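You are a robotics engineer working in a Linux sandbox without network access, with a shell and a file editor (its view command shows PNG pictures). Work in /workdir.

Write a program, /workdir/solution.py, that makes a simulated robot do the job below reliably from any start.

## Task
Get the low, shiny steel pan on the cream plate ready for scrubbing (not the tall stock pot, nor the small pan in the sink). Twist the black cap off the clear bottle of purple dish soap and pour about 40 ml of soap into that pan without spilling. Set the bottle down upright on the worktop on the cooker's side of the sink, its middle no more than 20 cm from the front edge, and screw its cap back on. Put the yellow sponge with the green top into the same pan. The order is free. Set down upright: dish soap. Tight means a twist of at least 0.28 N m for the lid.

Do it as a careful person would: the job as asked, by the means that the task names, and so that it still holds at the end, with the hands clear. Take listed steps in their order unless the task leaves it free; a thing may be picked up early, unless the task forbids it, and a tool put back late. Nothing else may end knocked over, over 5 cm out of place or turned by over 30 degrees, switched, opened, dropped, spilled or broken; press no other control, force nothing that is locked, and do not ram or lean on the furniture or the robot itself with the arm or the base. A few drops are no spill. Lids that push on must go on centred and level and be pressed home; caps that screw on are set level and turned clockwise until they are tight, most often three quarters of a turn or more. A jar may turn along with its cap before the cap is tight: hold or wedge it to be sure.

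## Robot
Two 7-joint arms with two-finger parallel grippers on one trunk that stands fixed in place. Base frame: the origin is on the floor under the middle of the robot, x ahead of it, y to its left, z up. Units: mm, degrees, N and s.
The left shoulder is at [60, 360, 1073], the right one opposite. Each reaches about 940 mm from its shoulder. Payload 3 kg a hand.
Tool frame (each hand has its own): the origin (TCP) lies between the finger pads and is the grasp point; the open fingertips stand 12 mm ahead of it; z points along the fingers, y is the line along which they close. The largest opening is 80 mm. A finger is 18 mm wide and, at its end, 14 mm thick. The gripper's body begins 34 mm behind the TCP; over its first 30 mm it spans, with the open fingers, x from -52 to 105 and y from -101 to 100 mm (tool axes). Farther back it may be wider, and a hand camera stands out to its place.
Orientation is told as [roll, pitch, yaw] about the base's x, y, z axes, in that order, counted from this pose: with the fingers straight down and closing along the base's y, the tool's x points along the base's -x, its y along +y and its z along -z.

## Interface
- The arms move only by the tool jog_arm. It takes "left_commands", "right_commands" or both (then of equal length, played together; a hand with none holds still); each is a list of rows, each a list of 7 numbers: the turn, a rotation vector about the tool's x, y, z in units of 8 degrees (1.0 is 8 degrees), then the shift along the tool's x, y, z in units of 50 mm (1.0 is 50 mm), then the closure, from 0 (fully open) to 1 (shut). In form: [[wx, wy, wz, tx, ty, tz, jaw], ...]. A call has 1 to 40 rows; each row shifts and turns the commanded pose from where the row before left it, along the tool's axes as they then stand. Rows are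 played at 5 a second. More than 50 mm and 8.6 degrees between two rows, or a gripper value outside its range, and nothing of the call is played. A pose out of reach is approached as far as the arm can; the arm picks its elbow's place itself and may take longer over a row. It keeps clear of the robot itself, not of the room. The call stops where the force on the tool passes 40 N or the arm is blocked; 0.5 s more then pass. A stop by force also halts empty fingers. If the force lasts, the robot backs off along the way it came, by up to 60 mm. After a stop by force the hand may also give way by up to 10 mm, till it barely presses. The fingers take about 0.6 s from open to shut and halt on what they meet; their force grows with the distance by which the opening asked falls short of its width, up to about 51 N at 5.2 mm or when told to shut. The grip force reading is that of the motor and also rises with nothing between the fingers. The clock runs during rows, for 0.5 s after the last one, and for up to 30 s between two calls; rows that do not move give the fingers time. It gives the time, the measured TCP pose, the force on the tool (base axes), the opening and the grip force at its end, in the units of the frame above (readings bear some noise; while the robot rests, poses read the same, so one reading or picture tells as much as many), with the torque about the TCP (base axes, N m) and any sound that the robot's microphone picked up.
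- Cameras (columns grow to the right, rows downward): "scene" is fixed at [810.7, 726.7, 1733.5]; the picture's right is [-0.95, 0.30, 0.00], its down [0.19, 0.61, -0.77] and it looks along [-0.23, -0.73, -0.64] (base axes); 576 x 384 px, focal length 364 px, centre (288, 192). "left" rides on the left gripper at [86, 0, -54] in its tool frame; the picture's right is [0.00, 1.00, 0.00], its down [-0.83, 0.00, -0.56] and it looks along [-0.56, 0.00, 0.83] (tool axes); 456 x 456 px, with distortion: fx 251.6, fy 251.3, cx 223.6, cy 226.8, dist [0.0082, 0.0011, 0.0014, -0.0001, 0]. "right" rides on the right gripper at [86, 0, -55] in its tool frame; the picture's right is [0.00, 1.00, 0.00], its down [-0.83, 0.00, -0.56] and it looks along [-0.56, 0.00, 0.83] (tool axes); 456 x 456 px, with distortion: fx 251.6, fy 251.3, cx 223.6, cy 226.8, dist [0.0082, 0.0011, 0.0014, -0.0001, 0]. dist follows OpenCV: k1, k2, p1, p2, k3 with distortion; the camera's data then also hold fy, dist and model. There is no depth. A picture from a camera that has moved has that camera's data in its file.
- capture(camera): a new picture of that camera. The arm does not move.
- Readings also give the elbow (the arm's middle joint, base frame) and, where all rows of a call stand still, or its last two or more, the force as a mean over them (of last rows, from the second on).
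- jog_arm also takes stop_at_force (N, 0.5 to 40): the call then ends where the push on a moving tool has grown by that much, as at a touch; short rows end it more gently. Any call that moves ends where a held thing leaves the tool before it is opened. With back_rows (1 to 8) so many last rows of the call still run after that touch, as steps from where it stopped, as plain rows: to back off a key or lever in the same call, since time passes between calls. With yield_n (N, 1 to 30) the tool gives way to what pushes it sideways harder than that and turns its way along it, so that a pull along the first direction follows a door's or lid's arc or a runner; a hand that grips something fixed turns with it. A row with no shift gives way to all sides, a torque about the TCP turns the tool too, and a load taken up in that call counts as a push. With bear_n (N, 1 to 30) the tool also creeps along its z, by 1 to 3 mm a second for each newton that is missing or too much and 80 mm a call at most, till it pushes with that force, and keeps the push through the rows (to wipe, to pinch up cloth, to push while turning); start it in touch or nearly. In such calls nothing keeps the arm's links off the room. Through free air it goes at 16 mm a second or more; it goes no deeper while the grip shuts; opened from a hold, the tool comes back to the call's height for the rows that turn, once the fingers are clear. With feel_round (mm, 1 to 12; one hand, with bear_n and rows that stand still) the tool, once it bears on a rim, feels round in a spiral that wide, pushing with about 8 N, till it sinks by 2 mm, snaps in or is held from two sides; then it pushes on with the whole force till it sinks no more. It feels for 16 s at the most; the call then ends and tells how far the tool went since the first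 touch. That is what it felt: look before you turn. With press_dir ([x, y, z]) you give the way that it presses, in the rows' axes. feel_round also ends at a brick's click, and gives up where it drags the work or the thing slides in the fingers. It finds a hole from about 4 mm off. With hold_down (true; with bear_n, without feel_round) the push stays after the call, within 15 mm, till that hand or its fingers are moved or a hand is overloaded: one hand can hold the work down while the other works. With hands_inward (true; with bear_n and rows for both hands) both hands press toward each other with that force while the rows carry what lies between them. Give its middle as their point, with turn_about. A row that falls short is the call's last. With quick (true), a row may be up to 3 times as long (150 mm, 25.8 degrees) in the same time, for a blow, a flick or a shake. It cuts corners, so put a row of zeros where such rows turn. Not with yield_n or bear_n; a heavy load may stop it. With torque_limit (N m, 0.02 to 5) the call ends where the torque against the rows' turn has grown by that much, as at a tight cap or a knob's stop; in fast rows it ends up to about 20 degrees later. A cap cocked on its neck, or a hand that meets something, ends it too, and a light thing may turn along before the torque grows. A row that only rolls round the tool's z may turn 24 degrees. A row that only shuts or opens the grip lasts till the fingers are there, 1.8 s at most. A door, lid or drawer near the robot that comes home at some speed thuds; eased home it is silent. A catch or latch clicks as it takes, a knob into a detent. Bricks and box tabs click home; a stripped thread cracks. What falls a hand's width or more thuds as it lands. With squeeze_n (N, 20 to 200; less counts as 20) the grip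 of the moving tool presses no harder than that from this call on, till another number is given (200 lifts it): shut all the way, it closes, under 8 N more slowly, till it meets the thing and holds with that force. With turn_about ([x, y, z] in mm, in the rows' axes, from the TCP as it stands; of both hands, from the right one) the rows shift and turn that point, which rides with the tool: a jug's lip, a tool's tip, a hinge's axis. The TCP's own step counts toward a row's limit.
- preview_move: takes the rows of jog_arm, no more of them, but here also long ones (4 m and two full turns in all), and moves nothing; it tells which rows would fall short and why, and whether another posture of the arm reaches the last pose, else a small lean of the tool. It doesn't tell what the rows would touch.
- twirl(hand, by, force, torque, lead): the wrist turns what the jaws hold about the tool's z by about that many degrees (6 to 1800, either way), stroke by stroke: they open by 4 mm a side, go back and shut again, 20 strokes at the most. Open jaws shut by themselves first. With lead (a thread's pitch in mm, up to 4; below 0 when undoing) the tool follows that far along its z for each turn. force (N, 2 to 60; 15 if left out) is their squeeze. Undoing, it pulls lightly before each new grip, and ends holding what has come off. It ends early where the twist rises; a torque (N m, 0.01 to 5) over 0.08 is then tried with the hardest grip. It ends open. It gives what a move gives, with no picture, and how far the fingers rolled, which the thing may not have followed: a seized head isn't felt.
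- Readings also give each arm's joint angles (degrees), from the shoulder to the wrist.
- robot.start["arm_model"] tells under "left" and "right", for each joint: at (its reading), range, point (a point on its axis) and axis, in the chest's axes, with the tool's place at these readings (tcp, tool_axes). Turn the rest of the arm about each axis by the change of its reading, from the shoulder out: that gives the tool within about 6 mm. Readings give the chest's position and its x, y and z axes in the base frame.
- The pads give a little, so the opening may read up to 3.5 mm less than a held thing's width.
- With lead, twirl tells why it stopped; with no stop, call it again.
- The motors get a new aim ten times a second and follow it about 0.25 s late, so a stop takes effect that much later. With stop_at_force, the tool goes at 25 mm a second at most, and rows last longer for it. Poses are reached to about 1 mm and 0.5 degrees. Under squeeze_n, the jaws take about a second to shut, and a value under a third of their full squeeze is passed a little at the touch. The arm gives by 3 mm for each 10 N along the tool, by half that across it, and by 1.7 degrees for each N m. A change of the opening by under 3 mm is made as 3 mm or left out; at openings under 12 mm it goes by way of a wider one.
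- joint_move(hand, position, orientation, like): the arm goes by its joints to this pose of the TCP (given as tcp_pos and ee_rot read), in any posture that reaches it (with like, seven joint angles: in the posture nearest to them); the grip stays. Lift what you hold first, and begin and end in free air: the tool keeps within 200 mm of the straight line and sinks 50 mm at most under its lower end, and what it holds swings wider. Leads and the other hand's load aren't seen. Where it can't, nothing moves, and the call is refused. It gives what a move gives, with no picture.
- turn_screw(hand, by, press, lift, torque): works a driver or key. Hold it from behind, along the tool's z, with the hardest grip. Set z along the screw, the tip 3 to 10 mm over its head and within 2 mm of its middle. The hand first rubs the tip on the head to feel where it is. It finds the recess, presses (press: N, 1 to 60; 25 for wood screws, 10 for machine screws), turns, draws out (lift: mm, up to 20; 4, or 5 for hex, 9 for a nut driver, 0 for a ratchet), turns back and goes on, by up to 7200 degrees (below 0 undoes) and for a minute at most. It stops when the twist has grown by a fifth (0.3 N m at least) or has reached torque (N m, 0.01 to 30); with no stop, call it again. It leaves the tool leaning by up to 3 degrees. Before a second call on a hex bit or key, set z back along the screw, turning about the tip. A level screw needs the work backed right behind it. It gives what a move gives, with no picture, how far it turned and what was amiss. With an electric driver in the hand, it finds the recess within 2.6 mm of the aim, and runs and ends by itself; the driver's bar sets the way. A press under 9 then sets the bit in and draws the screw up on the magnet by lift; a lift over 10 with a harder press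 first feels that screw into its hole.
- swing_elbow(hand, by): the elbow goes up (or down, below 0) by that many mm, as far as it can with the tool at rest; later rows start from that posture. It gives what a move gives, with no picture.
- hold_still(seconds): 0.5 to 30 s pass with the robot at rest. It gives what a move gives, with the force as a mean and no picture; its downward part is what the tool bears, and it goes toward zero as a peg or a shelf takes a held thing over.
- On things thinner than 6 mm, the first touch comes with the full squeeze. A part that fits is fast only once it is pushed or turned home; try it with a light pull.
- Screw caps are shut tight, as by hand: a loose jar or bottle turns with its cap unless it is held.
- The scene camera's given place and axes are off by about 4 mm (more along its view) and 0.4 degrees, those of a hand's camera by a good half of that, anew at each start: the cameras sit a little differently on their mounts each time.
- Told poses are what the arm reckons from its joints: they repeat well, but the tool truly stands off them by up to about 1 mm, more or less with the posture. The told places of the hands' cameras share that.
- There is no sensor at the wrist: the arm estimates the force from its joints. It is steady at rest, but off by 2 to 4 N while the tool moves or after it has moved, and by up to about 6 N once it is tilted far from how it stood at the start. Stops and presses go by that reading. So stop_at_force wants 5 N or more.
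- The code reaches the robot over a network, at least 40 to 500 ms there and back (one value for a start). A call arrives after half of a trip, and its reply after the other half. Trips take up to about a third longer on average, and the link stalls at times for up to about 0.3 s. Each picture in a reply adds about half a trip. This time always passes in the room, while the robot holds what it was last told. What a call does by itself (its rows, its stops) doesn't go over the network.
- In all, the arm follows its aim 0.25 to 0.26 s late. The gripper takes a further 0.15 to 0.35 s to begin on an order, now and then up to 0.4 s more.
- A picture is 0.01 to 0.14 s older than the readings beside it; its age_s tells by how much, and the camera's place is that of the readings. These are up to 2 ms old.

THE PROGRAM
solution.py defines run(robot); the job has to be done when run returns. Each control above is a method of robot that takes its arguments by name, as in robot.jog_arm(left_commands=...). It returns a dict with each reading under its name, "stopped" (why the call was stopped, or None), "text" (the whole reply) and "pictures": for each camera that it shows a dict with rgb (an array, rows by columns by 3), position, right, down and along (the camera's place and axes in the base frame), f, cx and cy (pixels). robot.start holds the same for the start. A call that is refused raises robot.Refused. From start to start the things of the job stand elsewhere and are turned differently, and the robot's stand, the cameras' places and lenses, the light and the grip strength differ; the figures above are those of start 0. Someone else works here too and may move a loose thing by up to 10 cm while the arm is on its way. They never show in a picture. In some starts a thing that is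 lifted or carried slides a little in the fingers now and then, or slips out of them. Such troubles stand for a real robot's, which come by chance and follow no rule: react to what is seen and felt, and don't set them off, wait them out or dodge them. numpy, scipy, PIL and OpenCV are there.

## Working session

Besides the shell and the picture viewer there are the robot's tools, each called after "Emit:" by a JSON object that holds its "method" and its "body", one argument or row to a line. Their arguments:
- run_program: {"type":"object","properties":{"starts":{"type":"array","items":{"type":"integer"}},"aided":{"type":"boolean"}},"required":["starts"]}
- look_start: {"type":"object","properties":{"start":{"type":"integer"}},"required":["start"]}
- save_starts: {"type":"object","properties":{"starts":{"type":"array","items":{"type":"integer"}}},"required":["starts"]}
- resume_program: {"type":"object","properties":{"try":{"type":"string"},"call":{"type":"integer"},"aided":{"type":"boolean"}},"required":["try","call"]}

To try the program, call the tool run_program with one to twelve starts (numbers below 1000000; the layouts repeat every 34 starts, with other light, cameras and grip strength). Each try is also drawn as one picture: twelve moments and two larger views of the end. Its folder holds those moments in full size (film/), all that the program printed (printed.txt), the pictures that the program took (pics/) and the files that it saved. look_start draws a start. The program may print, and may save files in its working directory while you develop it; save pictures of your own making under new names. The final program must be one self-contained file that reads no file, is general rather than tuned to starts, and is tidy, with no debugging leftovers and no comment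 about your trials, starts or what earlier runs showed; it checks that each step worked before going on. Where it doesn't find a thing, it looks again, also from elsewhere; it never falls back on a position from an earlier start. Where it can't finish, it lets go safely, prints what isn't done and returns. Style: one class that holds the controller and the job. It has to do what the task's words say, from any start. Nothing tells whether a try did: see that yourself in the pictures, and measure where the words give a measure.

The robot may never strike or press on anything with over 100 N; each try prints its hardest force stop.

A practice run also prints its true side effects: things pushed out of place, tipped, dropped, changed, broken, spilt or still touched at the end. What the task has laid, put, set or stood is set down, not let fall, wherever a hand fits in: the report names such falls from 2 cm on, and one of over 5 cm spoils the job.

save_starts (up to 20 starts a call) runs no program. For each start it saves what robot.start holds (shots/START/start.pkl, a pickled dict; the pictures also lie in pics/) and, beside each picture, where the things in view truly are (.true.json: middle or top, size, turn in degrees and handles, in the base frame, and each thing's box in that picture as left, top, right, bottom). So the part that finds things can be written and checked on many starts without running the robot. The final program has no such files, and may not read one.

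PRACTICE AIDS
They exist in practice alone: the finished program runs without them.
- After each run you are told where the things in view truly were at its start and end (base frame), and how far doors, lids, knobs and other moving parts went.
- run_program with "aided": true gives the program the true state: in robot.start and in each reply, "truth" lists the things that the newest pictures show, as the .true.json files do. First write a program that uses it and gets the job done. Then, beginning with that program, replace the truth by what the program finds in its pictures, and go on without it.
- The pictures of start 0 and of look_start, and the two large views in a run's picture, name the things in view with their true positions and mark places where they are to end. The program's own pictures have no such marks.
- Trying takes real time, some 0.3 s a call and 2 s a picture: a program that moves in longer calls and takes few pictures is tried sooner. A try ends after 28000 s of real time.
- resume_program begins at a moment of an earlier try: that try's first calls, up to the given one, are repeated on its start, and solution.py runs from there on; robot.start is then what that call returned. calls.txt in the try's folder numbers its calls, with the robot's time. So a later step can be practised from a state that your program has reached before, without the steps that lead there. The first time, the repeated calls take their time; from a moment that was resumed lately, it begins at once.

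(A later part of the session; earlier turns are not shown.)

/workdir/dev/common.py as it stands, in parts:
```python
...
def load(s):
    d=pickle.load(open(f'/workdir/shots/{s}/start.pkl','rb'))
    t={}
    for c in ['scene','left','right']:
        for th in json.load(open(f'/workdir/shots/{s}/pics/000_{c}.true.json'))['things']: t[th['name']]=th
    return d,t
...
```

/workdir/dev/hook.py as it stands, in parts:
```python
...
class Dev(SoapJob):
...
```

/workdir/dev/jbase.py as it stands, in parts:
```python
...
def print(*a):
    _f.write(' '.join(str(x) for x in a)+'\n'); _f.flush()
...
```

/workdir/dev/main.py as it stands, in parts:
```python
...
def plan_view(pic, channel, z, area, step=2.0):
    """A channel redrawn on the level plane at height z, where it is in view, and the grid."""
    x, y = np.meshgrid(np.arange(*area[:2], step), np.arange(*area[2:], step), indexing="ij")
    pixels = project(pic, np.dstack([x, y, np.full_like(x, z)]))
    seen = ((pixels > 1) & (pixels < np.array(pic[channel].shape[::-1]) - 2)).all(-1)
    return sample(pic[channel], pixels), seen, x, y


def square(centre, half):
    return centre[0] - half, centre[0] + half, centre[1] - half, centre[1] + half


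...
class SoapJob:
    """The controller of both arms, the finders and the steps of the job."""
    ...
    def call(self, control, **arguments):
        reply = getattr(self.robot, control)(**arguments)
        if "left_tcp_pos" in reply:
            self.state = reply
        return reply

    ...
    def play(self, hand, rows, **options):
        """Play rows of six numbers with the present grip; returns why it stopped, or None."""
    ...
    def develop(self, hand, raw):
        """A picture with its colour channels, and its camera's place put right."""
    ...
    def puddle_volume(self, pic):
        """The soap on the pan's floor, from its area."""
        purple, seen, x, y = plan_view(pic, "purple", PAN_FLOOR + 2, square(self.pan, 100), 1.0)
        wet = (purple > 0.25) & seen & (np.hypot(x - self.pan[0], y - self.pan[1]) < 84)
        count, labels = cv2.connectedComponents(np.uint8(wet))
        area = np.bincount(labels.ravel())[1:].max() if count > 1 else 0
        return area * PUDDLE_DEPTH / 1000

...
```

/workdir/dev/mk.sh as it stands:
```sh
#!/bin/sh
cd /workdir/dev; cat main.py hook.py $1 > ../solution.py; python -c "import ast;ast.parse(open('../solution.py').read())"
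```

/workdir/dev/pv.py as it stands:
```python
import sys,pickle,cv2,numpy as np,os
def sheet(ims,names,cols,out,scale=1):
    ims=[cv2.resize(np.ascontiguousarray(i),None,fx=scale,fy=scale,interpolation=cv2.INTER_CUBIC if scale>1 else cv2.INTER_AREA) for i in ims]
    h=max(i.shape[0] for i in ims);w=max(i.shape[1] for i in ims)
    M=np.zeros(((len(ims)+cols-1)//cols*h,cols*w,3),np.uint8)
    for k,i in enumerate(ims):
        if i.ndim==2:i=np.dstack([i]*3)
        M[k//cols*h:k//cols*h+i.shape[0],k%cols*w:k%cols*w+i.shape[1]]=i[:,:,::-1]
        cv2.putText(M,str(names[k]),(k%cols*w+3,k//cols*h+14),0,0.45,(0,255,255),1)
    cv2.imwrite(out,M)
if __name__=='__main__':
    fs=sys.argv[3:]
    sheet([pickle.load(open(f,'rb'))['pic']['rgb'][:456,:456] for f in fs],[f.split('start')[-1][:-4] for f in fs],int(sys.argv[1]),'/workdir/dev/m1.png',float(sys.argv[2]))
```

```bash
cd /workdir; cut -c1-215 runs/011_start1/log.txt | sed 's/ F=\[[^]]*\]//; s/jog_arm //' | grep -v capture; ls runs/011_start1 | head -80; cat dev/v.py dev/common.py
```

```text
   V  0.04 0.00
   V  0.04 0.00
   V  0.04 0.05
   V  0.03 0.46
   V  0.02 0.85
   V  0.04 1.25
   V  0.04 1.79
   V  0.03 2.57
   V  0.04 3.05
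   V  0.04 3.81
taken ['position', 'right', 'down', 'along', 'f', 'cx', 'cy', 'fy', 'dist', 'model', 'age_s', 'rgb']
[11] run l t=101.8 p=[676.0, 57.9, 1075.2] r=[-90.1, 6.1, 15.0] o=59.1 q=[  8  20   6 114 109  69 -42]  
   V  0.04 8.43
   V  0.05 9.23
   V  0.04 9.91
   V  0.05 10.89
   V  0.02 11.40
   V  0.02 12.33
[18] run l t=103.4 p=[676.2, 57.9, 1075.2] r=[-90.2, 0.8, 15.0] o=59.1 q=[  8  20   6 114 109  69 -47]  
   V  0.03 17.78
   V  0.03 18.90
   V  0.04 19.73
   V  0.04 20.57
   V  0.04 20.97
   V  0.03 21.75
   V  0.02 22.25
   V  0.04 22.68
[27] run l t=106.1 p=[676.3, 57.9, 1075.2] r=[-90.2, 6.0, 15.0] o=59.1 q=[  8  20   6 114 109  69 -42]  
   V  0.03 23.76
   V  0.03 23.69
   V  0.04 23.56
   V  0.05 23.66
   V  0.03 23.73
   V  0.05 23.55
   V  0.02 23.77
   V  0.04 23.75
[36] run l t=108.0 p=[676.3, 57.9, 1074.8] r=[-90.1, 6.6, 15.0] o=59.1 q=[  8  20   6 114 109  69 -41]  
   V  0.04 23.94
   V  0.04 25.00
   V  0.03 26.51
   V  0.03 27.17
   V  0.03 27.93
   V  0.04 28.51
[43] run l t=109.7 p=[675.7, 57.9, 1075.4] r=[-90.1, 1.6, 15.0] o=59.1 q=[  8  19   6 114 109  69 -46]  
   V  0.03 32.13
   V  0.04 32.50
   V  0.04 33.22
   V  0.03 34.07
   V  0.02 35.97
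   V  0.04 37.12
   V  0.04 38.05
   V  0.04 38.15
c001_right_poll.pkl
c002_right_poll.pkl
c003_right_poll.pkl
c004_right_poll.pkl
c005_right_poll.pkl
c006_right_poll.pkl
c007_right_poll.pkl
c008_right_poll.pkl
c009_right_poll.pkl
c010_right_poll.pkl
c011_right_poll.pkl
c012_right_poll.pkl
c013_right_poll.pkl
c014_right_poll.pkl
c015_right_poll.pkl
c016_right_poll.pkl
c017_right_poll.pkl
c018_right_poll.pkl
c019_right_poll.pkl
c020_right_poll.pkl
c021_right_poll.pkl
c022_right_poll.pkl
c023_right_poll.pkl
c024_right_poll.pkl
c025_right_poll.pkl
c026_right_poll.pkl
c027_right_poll.pkl
c028_right_poll.pkl
c029_right_poll.pkl
c030_right_poll.pkl
c031_right_poll.pkl
c032_right_poll.pkl
c033_right_poll.pkl
c034_right_poll.pkl
c035_right_poll.pkl
c036_right_poll.pkl
c037_right_poll.pkl
c038_right_poll.pkl
c039_right_poll.pkl
c040_right_poll.pkl
c041_right_poll.pkl
c042_right_poll.pkl
c043_right_poll.pkl
c044_right_poll.pkl
c045_right_poll.pkl
c046_right_poll.pkl
calls.txt
film
film.png
log.txt
pics
printed.txt
solution.py
import numpy as np, cv2, pickle, glob
from scipy.optimize import minimize
from common import project
from pv import sheet
np.set_printoptions(precision=2,suppress=True,linewidth=200)
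def L(run,tag):
    return pickle.load(open(sorted(glob.glob(f'/workdir/runs/{run}/c*{tag}.pkl'))[0],'rb'))
def ring(c,a,b=None,yaw=0,n=48):
    b=a if b is None else b
    t=np.linspace(0,2*np.pi,n,endpoint=False);y=np.radians(yaw)
    u=a*np.cos(t);v=b*np.sin(t)
    return np.column_stack([c[0]+u*np.cos(y)-v*np.sin(y),c[1]+u*np.sin(y)+v*np.cos(y),np.full(n,float(c[2]))])
def outline(p,P,n=120):
    uv=project(p,P).astype(np.float32)
    h=cv2.convexHull(uv)[:,0].astype(float)
    h=np.vstack([h,h[:1]]);d=np.diff(h,axis=0);l=np.hypot(*d.T)+1e-9;s=np.r_[0,np.cumsum(l)]
    t=(np.arange(n)+.5)/n*s[-1];i=np.searchsorted(s,t)-1
    q=h[i]+d[i]*((t-s[i])/l[i])[:,None];nr=np.column_stack([d[i,1],-d[i,0]])/l[i,None]
    return q,nr
def samp(img,uv):
    from scipy.ndimage import map_coordinates
    return map_coordinates(img,[uv[...,1],uv[...,0]],order=1,mode='nearest')
def step(img,q,nr,d=1.0): return samp(img,q-d*nr)-samp(img,q+d*nr)
def purple(rgb,s=0.7):
    f=cv2.GaussianBlur(rgb.astype(np.float32),(0,0),s)
    return ((f[...,0]+f[...,2])/2-f[...,1])/(f.mean(2)+20)
def purple2(rgb,s=0.7):
    f=cv2.GaussianBlur(rgb.astype(np.float32),(0,0),s)
    return ((f[...,0]+f[...,2])/2-f[...,1])/100
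def grey(rgb,s=0.7): return cv2.GaussianBlur(rgb.astype(np.float32),(0,0),s).mean(2)/100
def nm(f,x0,st,tol=.02):
    x0=np.array(x0,float);S=np.vstack([x0,x0+np.diag(st)])
    r=minimize(lambda x:-f(x),x0,method='Nelder-Mead',options=dict(initial_simplex=S,xatol=tol,fatol=1e-5,maxfev=1500))
    return r.x,-r.fun
def draw(p,curves,box,scale=4,img=None):
    x0,y0,x1,y1=box
    im=cv2.resize(np.ascontiguousarray((p['rgb'] if img is None else img)[y0:y1,x0:x1]),None,fx=scale,fy=scale,interpolation=cv2.INTER_CUBIC)
    if im.ndim==2: im=np.dstack([im]*3).copy()
    for q in curves:
        for u,v in q: cv2.circle(im,(int(round((u-x0+.5)*scale-.5)),int(round((v-y0+.5)*scale-.5))),0 if scale<4 else 1,(0,255,0),-1)
    return im
import cv2,json,pickle,numpy as np
def load(s):
    d=pickle.load(open(f'/workdir/shots/{s}/start.pkl','rb'))
    t={}
    for c in ['scene','left','right']:
        for th in json.load(open(f'/workdir/shots/{s}/pics/000_{c}.true.json'))['things']: t[th['name']]=th
    return d,t
def loadpic(png):
    p=json.load(open(png[:-4]+'.json'))
    p['rgb']=cv2.imread(png)[:,:,::-1].copy()
    return p
def project(p,P):
    P=np.asarray(P,float)-np.array(p['position'])
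    x=P@np.array(p['right']);y=P@np.array(p['down']);z=P@np.array(p['along'])
    z=np.where(z>1,z,1e-3)
    x=x/z;y=y/z
    if 'dist' in p:
        k1,k2,p1,p2,k3=p['dist']; r2=np.minimum(x*x+y*y,4)
        g=1+k1*r2+k2*r2*r2+k3*r2**3
        x,y=x*g+2*p1*x*y+p2*(r2+2*x*x),y*g+p1*(r2+2*y*y)+2*p2*x*y
    return np.stack([p['f']*x+p['cx'],p.get('fy',p['f'])*y+p['cy']],-1)
def rect(p,z,x0,x1,y0,y1,res=1.0):
    xs=np.arange(x0,x1,res);ys=np.arange(y0,y1,res)
    X,Y=np.meshgrid(xs,ys,indexing='ij')
    uv=project(p,np.stack([X,Y,np.full_like(X,z)],-1).astype(float)).astype(np.float32)
    return cv2.remap(p['rgb'],uv[...,0],uv[...,1],cv2.INTER_CUBIC)
```

```bash
cd /workdir; cat runs/011_start1/calls.txt | head -5; grep -n "pour" runs/010_start1/log.txt | cut -c1-170 | sed 's/ F=\[[^]]*\]//; s/jog_arm //' | head -24; sed -n 40,50p runs/010_start1/calls.txt
```

```text
1 2.4 s jog_arm
2 4.6 s jog_arm
3 4.7 s capture
4 7.6 s jog_arm
5 7.7 s capture
70:[32] pour l t=84.7 p=[576.1, -120.0, 1092.3] r=[89.1, -90.0, -164.2] o=59.1 q=[  25   16   11  116  128   53 -146]  
71:[33] pour l t=87.5 p=[676.6, 58.2, 1092.4] r=[120.8, -90.0, 164.2] o=59.1 q=[  12   18    1  114  109   69 -136]  
72:[34] pour r t=93.2 p=[807.3, -86.5, 1119.5] r=[35.2, 45.4, -69.9] o=33.0 q=[11 30  5 83 60 44 63]  
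73:[35] pour capture right #8
81:[36] pour l t=97.0 p=[676.1, 58.0, 1074.9] r=[-90.2, 2.2, 15.0] o=59.1 q=[  8  20   6 114 109  69 -45]  
82:[37] pour l t=99.5 p=[676.0, 58.0, 1074.8] r=[-90.2, 5.6, 15.0] o=59.1 q=[  8  20   6 114 109  69 -42]  
83:[39] pour capture right #9
86:       pour 100.60 95.53 5.60 2.70 2.45
87:[40] pour l t=101.5 p=[676.0, 58.1, 1074.7] r=[-90.2, 5.6, 15.0] o=59.1 q=[  8  20   6 114 109  69 -42]  
88:[42] pour capture right #10
89:       pour 102.60 95.78 5.60 10.10 3.73
90:[43] pour l t=103.6 p=[676.0, 58.1, 1074.7] r=[-90.2, 5.6, 15.0] o=59.1 q=[  8  20   6 114 109  69 -42]  
91:[45] pour capture right #11
92:       pour 104.70 95.93 5.60 10.10 0.00
93:[46] pour l t=105.6 p=[676.1, 58.1, 1075.3] r=[-90.1, 6.1, 15.0] o=59.1 q=[  8  20   6 114 109  69 -42]  
94:[48] pour capture right #12
96:       pour 106.70 96.18 6.10 15.00 2.44
97:[49] pour l t=107.6 p=[676.0, 58.1, 1075.2] r=[-90.1, 6.1, 15.0] o=59.1 q=[  8  20   6 114 109  69 -42]  
98:[51] pour capture right #13
100:       pour 108.70 96.33 6.10 28.80 6.89
101:[53] pour capture right #14
102:       pour 109.90 96.33 6.10 32.80 3.35
103:[55] pour capture right #15
105:       pour 111.20 96.33 6.10 32.90 0.06
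40 101.5 s jog_arm
41 102.6 s hold_still
42 102.7 s capture
43 103.6 s jog_arm
44 104.7 s hold_still
45 104.7 s capture
46 105.6 s jog_arm
47 106.7 s hold_still
48 106.8 s capture
49 107.6 s jog_arm
50 108.7 s hold_still
```

```bash
cd /workdir/dev; cat > x2.py <<'E'
def run(robot):
    j=Dev(robot);j.pan=np.array([840,84,918.]);j.jaw={'left':1.,'right':1.};j.mount_error['right']=np.array([-1.65,-2.97,3.58])
    def vol():
        r=j.call('capture',camera='right');return round(float(j.puddle_volume(j.develop('right',r['pictures']['right']))),1)
    j.play('left',[[0,0,2.53/8,0,0,0]])
    print(list(j.state), j.state.get('pictures'))
    for top,n in SER:
        d=top-90
        j.play('left',[[0,0,-d/8,0,0,0]]+[[0]*6]*n+[[0,0,d/8,0,0,0]])
        j.call('hold_still',seconds=1.5);a=vol();j.call('hold_still',seconds=1.5);b=vol()
        print(top,n,a,b,j.state['left_ee_rot'],j.state['time_s'])
SER=[(96,3),(97,3),(97,3),(97,3),(98,3),(98,3),(98,3),(99,3)]
E
sh mk.sh x2.py
```

```text
(no output)
```

Emit:
{"method": "resume_program", "body": {
  "try": "010_start1",
  "call": 36,
  "aided": true
}}

```text
start 1: the program ran to its end; ended at 146 s after 41 calls; force stops 0; side effects: dish soap tipped; dish soap is still touched; dish soap/cap is still touched; picture: runs/012_start1/film.png
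truly, at the start (base frame, mm): dish soap bottle middle [622.0, -126.0, 1051.0], turned 69.0 degrees; steel pan middle [845.0, 87.0, 956.0], turned -90.0 degrees; sink bench top [610.0, 130.0, 900.0], turned -90.0 degrees; sponge middle [563.0, 147.0, 916.0]; lid middle [622.0, -126.0, 1189.0], turned 69.0 degrees
truly, at the end (base frame, mm): dish soap bottle middle [683.0, 43.0, 1075.0], turned 105.0 degrees; steel pan middle [845.0, 87.0, 956.0], turned -90.0 degrees; sink bench top [610.0, 130.0, 900.0], turned -90.0 degrees; sponge middle [563.0, 147.0, 916.0]; lid middle [808.0, -86.0, 1118.0], turned 175.0 degrees; spoon middle [675.0, 40.0, 904.0], turned -70.0 degrees; spoon middle [778.0, -100.0, 904.0], turned -28.0 degrees; mug middle [941.0, -141.0, 953.0], turned -18.0 degrees; dinner plate middle [843.0, 84.0, 912.0], turned -90.0 degrees; agate pebble middle [1055.0, -222.0, 1225.0], turned -81.0 degrees; cold tap middle [963.0, -400.0, 1052.0], turned to 0.0 degrees (shut 0.0, open 90.0); stock pot middle [860.0, 378.0, 1047.0], turned -46.0 degrees; sink window lock middle [1106.0, -229.0, 1295.0], turned to 0.0 degrees (shut 0.0, open 90.0); dinner plate middle [845.0, 352.0, 919.0], turned -90.0 degrees; dinner plate middle [845.0, 352.0, 912.0], turned -90.0 degrees; brown jar middle [835.0, -310.0, 815.0], turned -90.0 degrees
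truly, parts that move: cold tap turns from 0 (shut) to 90 (open) degrees: 0 at the start, 0 to 0 on the way, 0 at the end; tap spout turns from -70 (shut) to 70 (open) degrees: 22 at the start, 22 to 22 on the way, 22 at the end; sink window lock turns from 0 (shut) to 90 (open) degrees: 0 at the start, 0 to 0 on the way, 0 at the end
['stopped', 'text', 'time_s', 'left_tcp_pos', 'left_ee_rot', 'left_force', 'left_wrist_torque', 'left_opening', 'left_grip_force', 'left_joint angles', 'left_elbow', 'right_tcp_pos', 'right_ee_rot', 'right_force', 'right_wrist_torque', 'right_opening', 'right_grip_force', 'right_joint angles', 'right_elbow', "left joints allow a turn about the tool's z of", 'chest position', 'chest axes', 'truth', 'pictures'] {}
96 3 0.1 0.1 [-90.2, 0.0, 15.0] 103.7
97 3 4.0 4.0 [-89.9, 0.0, 15.0] 109.7
97 3 4.6 4.5 [-90.2, 0.0, 15.0] 115.8
97 3 4.4 4.4 [-89.9, 0.2, 15.1] 121.8
98 3 15.6 15.7 [-90.2, -0.1, 15.1] 127.8
98 3 20.8 20.9 [-89.9, 0.1, 15.1] 133.9
98 3 20.7 20.6 [-90.1, 0.0, 15.1] 139.9
99 3 31.3 31.2 [-90.3, 0.0, 15.1] 146.0
```

```bash
cd /workdir/dev; cat > t8.py <<'E'
import sys,glob,pickle,numpy as np,cv2
import main as M
fs=sorted(glob.glob(sys.argv[1]))[int(sys.argv[2])::int(sys.argv[3])]
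rows=[]
for f in fs:
    d=pickle.load(open(f,'rb'));j=M.SoapJob.__new__(M.SoapJob);j.state=d['last'];j.mount_error={'right':d['mount']};j.pan=d['pan']
    p=j.develop('right',d['pic'])
    for k in range(3): p[k]=np.float32(p['rgb'][...,k])
    A=M.square(j.pan,100)
    rgb=np.dstack([M.plan_view(p,k,M.PAN_FLOOR+2,A,1.)[0] for k in (2,1,0)])
    pu=M.plan_view(p,'purple',M.PAN_FLOOR+2,A,1.)[0]
    print(f[-22:],[round(float((pu[20:180,20:180]>t).sum())*3.1/1000,1) for t in (.15,.25,.35,.45,.55)],np.percentile(pu[pu>.25],[20,50,80]).round(2) if (pu>.25).any() else '',np.median(pu[pu<.15]).round(2))
    rows.append(np.vstack([rgb,cv2.applyColorMap(np.uint8(np.clip(pu*300,0,255)),cv2.COLORMAP_JET)]))
cv2.imwrite('m1.png',cv2.resize(np.uint8(np.hstack(rows)),None,fx=1.3,fy=1.3))
E
python t8.py '../runs/012_start1/c*.pkl' 3 3
```

```text
rt1/c004_right_vol.pkl [5.2, 4.0, 3.1, 0.0, 0.0] [0.32 0.39 0.41] -0.01
rt1/c007_right_vol.pkl [5.7, 4.4, 3.6, 0.0, 0.0] [0.33 0.39 0.42] -0.01
rt1/c010_right_vol.pkl [18.1, 15.7, 13.4, 2.6, 0.0] [0.36 0.41 0.45] -0.01
rt1/c013_right_vol.pkl [23.3, 20.7, 16.8, 1.1, 0.0] [0.35 0.4  0.44] -0.01
rt1/c016_right_vol.pkl [34.4, 31.3, 25.2, 0.7, 0.0] [0.35 0.4  0.44] -0.01
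```

View /workdir/dev/m1.png

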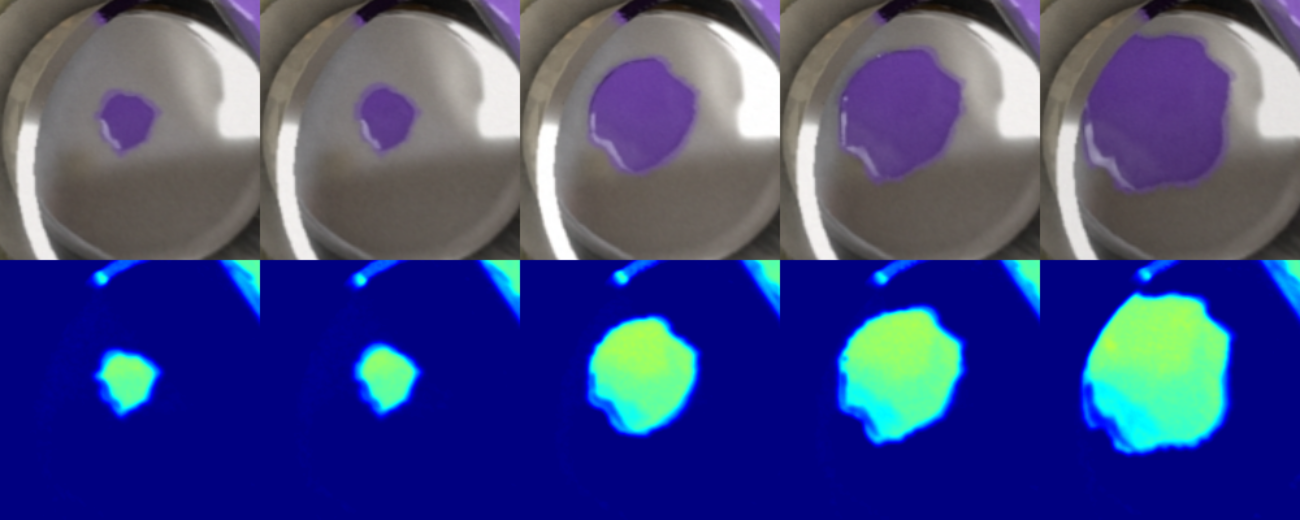

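```bash
cd /workdir/dev; ls ../runs/010_start1/*.pkl | tail -6; python - <<'E'
import glob,pickle,cv2,numpy as np
fs=sorted(glob.glob('../runs/010_start1/c*.pkl'))[-4:]
cv2.imwrite('m1.png',np.hstack([pickle.load(open(f,'rb'))['pic']['rgb'][...,::-1] for f in fs]))
E
tail -32 ../runs/010_start1/log.txt | cut -c1-190 | sed 's/jog_arm //' | grep -v truth
```

```text
../runs/010_start1/c022_right_sight_neck.pkl
../runs/010_start1/c023_right_look_at_cap.pkl
../runs/010_start1/c024_left_pick_sponge.pkl
../runs/010_start1/c025_left_pick_sponge.pkl
../runs/010_start1/c026_left_lay_sponge.pkl
../runs/010_start1/c027_left_lay_sponge.pkl
[87] screw_on r t=199.2 p=[582.6, -134.2, 1190.0] r=[-0.6, 0.0, 84.0] F=[-0.5, -0.3, -1.4] o=80.1 q=[ 13   1  11 100   0  79 -60]  
[88] screw_on r t=200.4 p=[582.6, -134.4, 1231.7] r=[-0.5, 0.0, 84.0] F=[-2.0, -0.7, -1.1] o=80.1 q=[ 13   1  11  93   0  85 -60]  
[89] look_at_cap r t=203.0 p=[580.7, -134.9, 1231.1] r=[-0.1, 0.0, 14.9] F=[-0.5, 0.6, -0.7] o=80.1 q=[13  1 10 93  0 85  9]  
[90] look_at_cap capture right #23
       cap [ 582.19 -135.43 1190.72] 0.64
[91] leave_bottle l t=204.7 p=[577.8, -118.4, 1047.7] r=[-80.8, -89.7, 5.7] F=[0.1, -0.7, 2.3] o=79.8 q=[  23   20   13  116  128   55 -150]  
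[92] leave_bottle l t=207.1 p=[547.1, -1.7, 1167.4] r=[-62.4, -89.6, -12.7] F=[0.3, -1.4, -0.7] o=79.8 q=[  16   -5    9  132  117   59 -134]  
[93] work r t=209.3 p=[481.2, -305.5, 1328.4] r=[0.0, 0.0, 15.2] F=[0.0, 0.4, -0.2] o=80.1 q=[  6 -20   1 102   0  98  -8]  
[94] lay_sponge joint_move l t=212.9 p=[557.7, 207.9, 1130.0] r=[0.1, -0.1, -30.0] F=[0.4, -1.1, 0.1] o=79.8 q=[ 13  -7   4 118   0  69 -13]  
[95] pick_sponge l t=215.7 p=[556.0, 177.5, 992.0] r=[-0.1, 0.0, -87.9] F=[0.3, 0.7, 3.3] o=79.8 q=[ 16   2   4 128   0  50 -68]  
[96] pick_sponge capture left #24
       sponge [(21.32, (562.0, 149.0), 90.0)]
[97] pick_sponge l t=216.7 p=[562.9, 179.5, 967.3] r=[-0.1, -0.1, -89.9] F=[-0.7, 1.6, 1.5] o=79.8 q=[ 16   5   4 128   0  46 -70]  
[98] pick_sponge l t=218.9 p=[561.4, 178.9, 926.8] r=[-0.1, -0.1, -89.9] F=[-0.9, -0.9, 2.0] o=79.8 q=[ 23   9  -3 130   1  41 -71]  
[99] pick_sponge l t=222.4 p=[561.6, 179.4, 928.5] r=[0.1, -0.1, -90.3] F=[-0.3, 1.4, 3.8] o=24.9 q=[ 23   9  -3 130   1  41 -71]  
[100] pick_sponge l t=223.6 p=[560.8, 178.9, 966.0] r=[0.2, -0.1, -90.4] F=[-0.5, -0.8, 0.8] o=16.0 q=[ 23   5  -3 129   0  46 -71]  
[101] pick_sponge capture left #25
[102] lay_sponge l t=229.8 p=[830.1, 88.5, 1085.2] r=[-0.2, 26.9, 160.8] F=[-0.6, -0.4, -0.5] o=3.4 q=[  21   37   -2   72    1   44 -180]  
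[103] lay_sponge l t=231.2 p=[828.1, 87.7, 1026.5] r=[-0.2, 26.9, 160.4] F=[-0.8, -1.9, 1.8] o=3.4 q=[  20   39   -1   78    1   37 -180]  
[104] lay_sponge l t=234.8 p=[828.7, 87.8, 982.9] r=[0.3, 27.1, 160.6] F=[-0.2, -0.5, 2.5] o=3.4 q=[  20   42    0   80    0   32 -180]  
[105] lay_sponge capture left #26
[106] lay_sponge l t=236.5 p=[828.7, 87.9, 983.2] r=[0.3, 27.1, 160.6] F=[-0.4, -0.1, 1.8] o=70.6 q=[  20   42    0   80    0   32 -180]  
[107] lay_sponge l t=238.3 p=[828.5, 88.0, 1086.0] r=[0.3, 27.0, 160.6] F=[-0.3, -1.3, -0.6] o=70.6 q=[  20   36   -1   73    1   44 -180]  
[108] lay_sponge capture left #27
[109] lay_sponge l t=240.8 p=[604.1, 166.7, 1206.2] r=[-0.4, 27.2, 160.3] F=[-1.3, -0.2, 0.7] o=70.6 q=[  19  -12    1  121    0   44 -180]  
```

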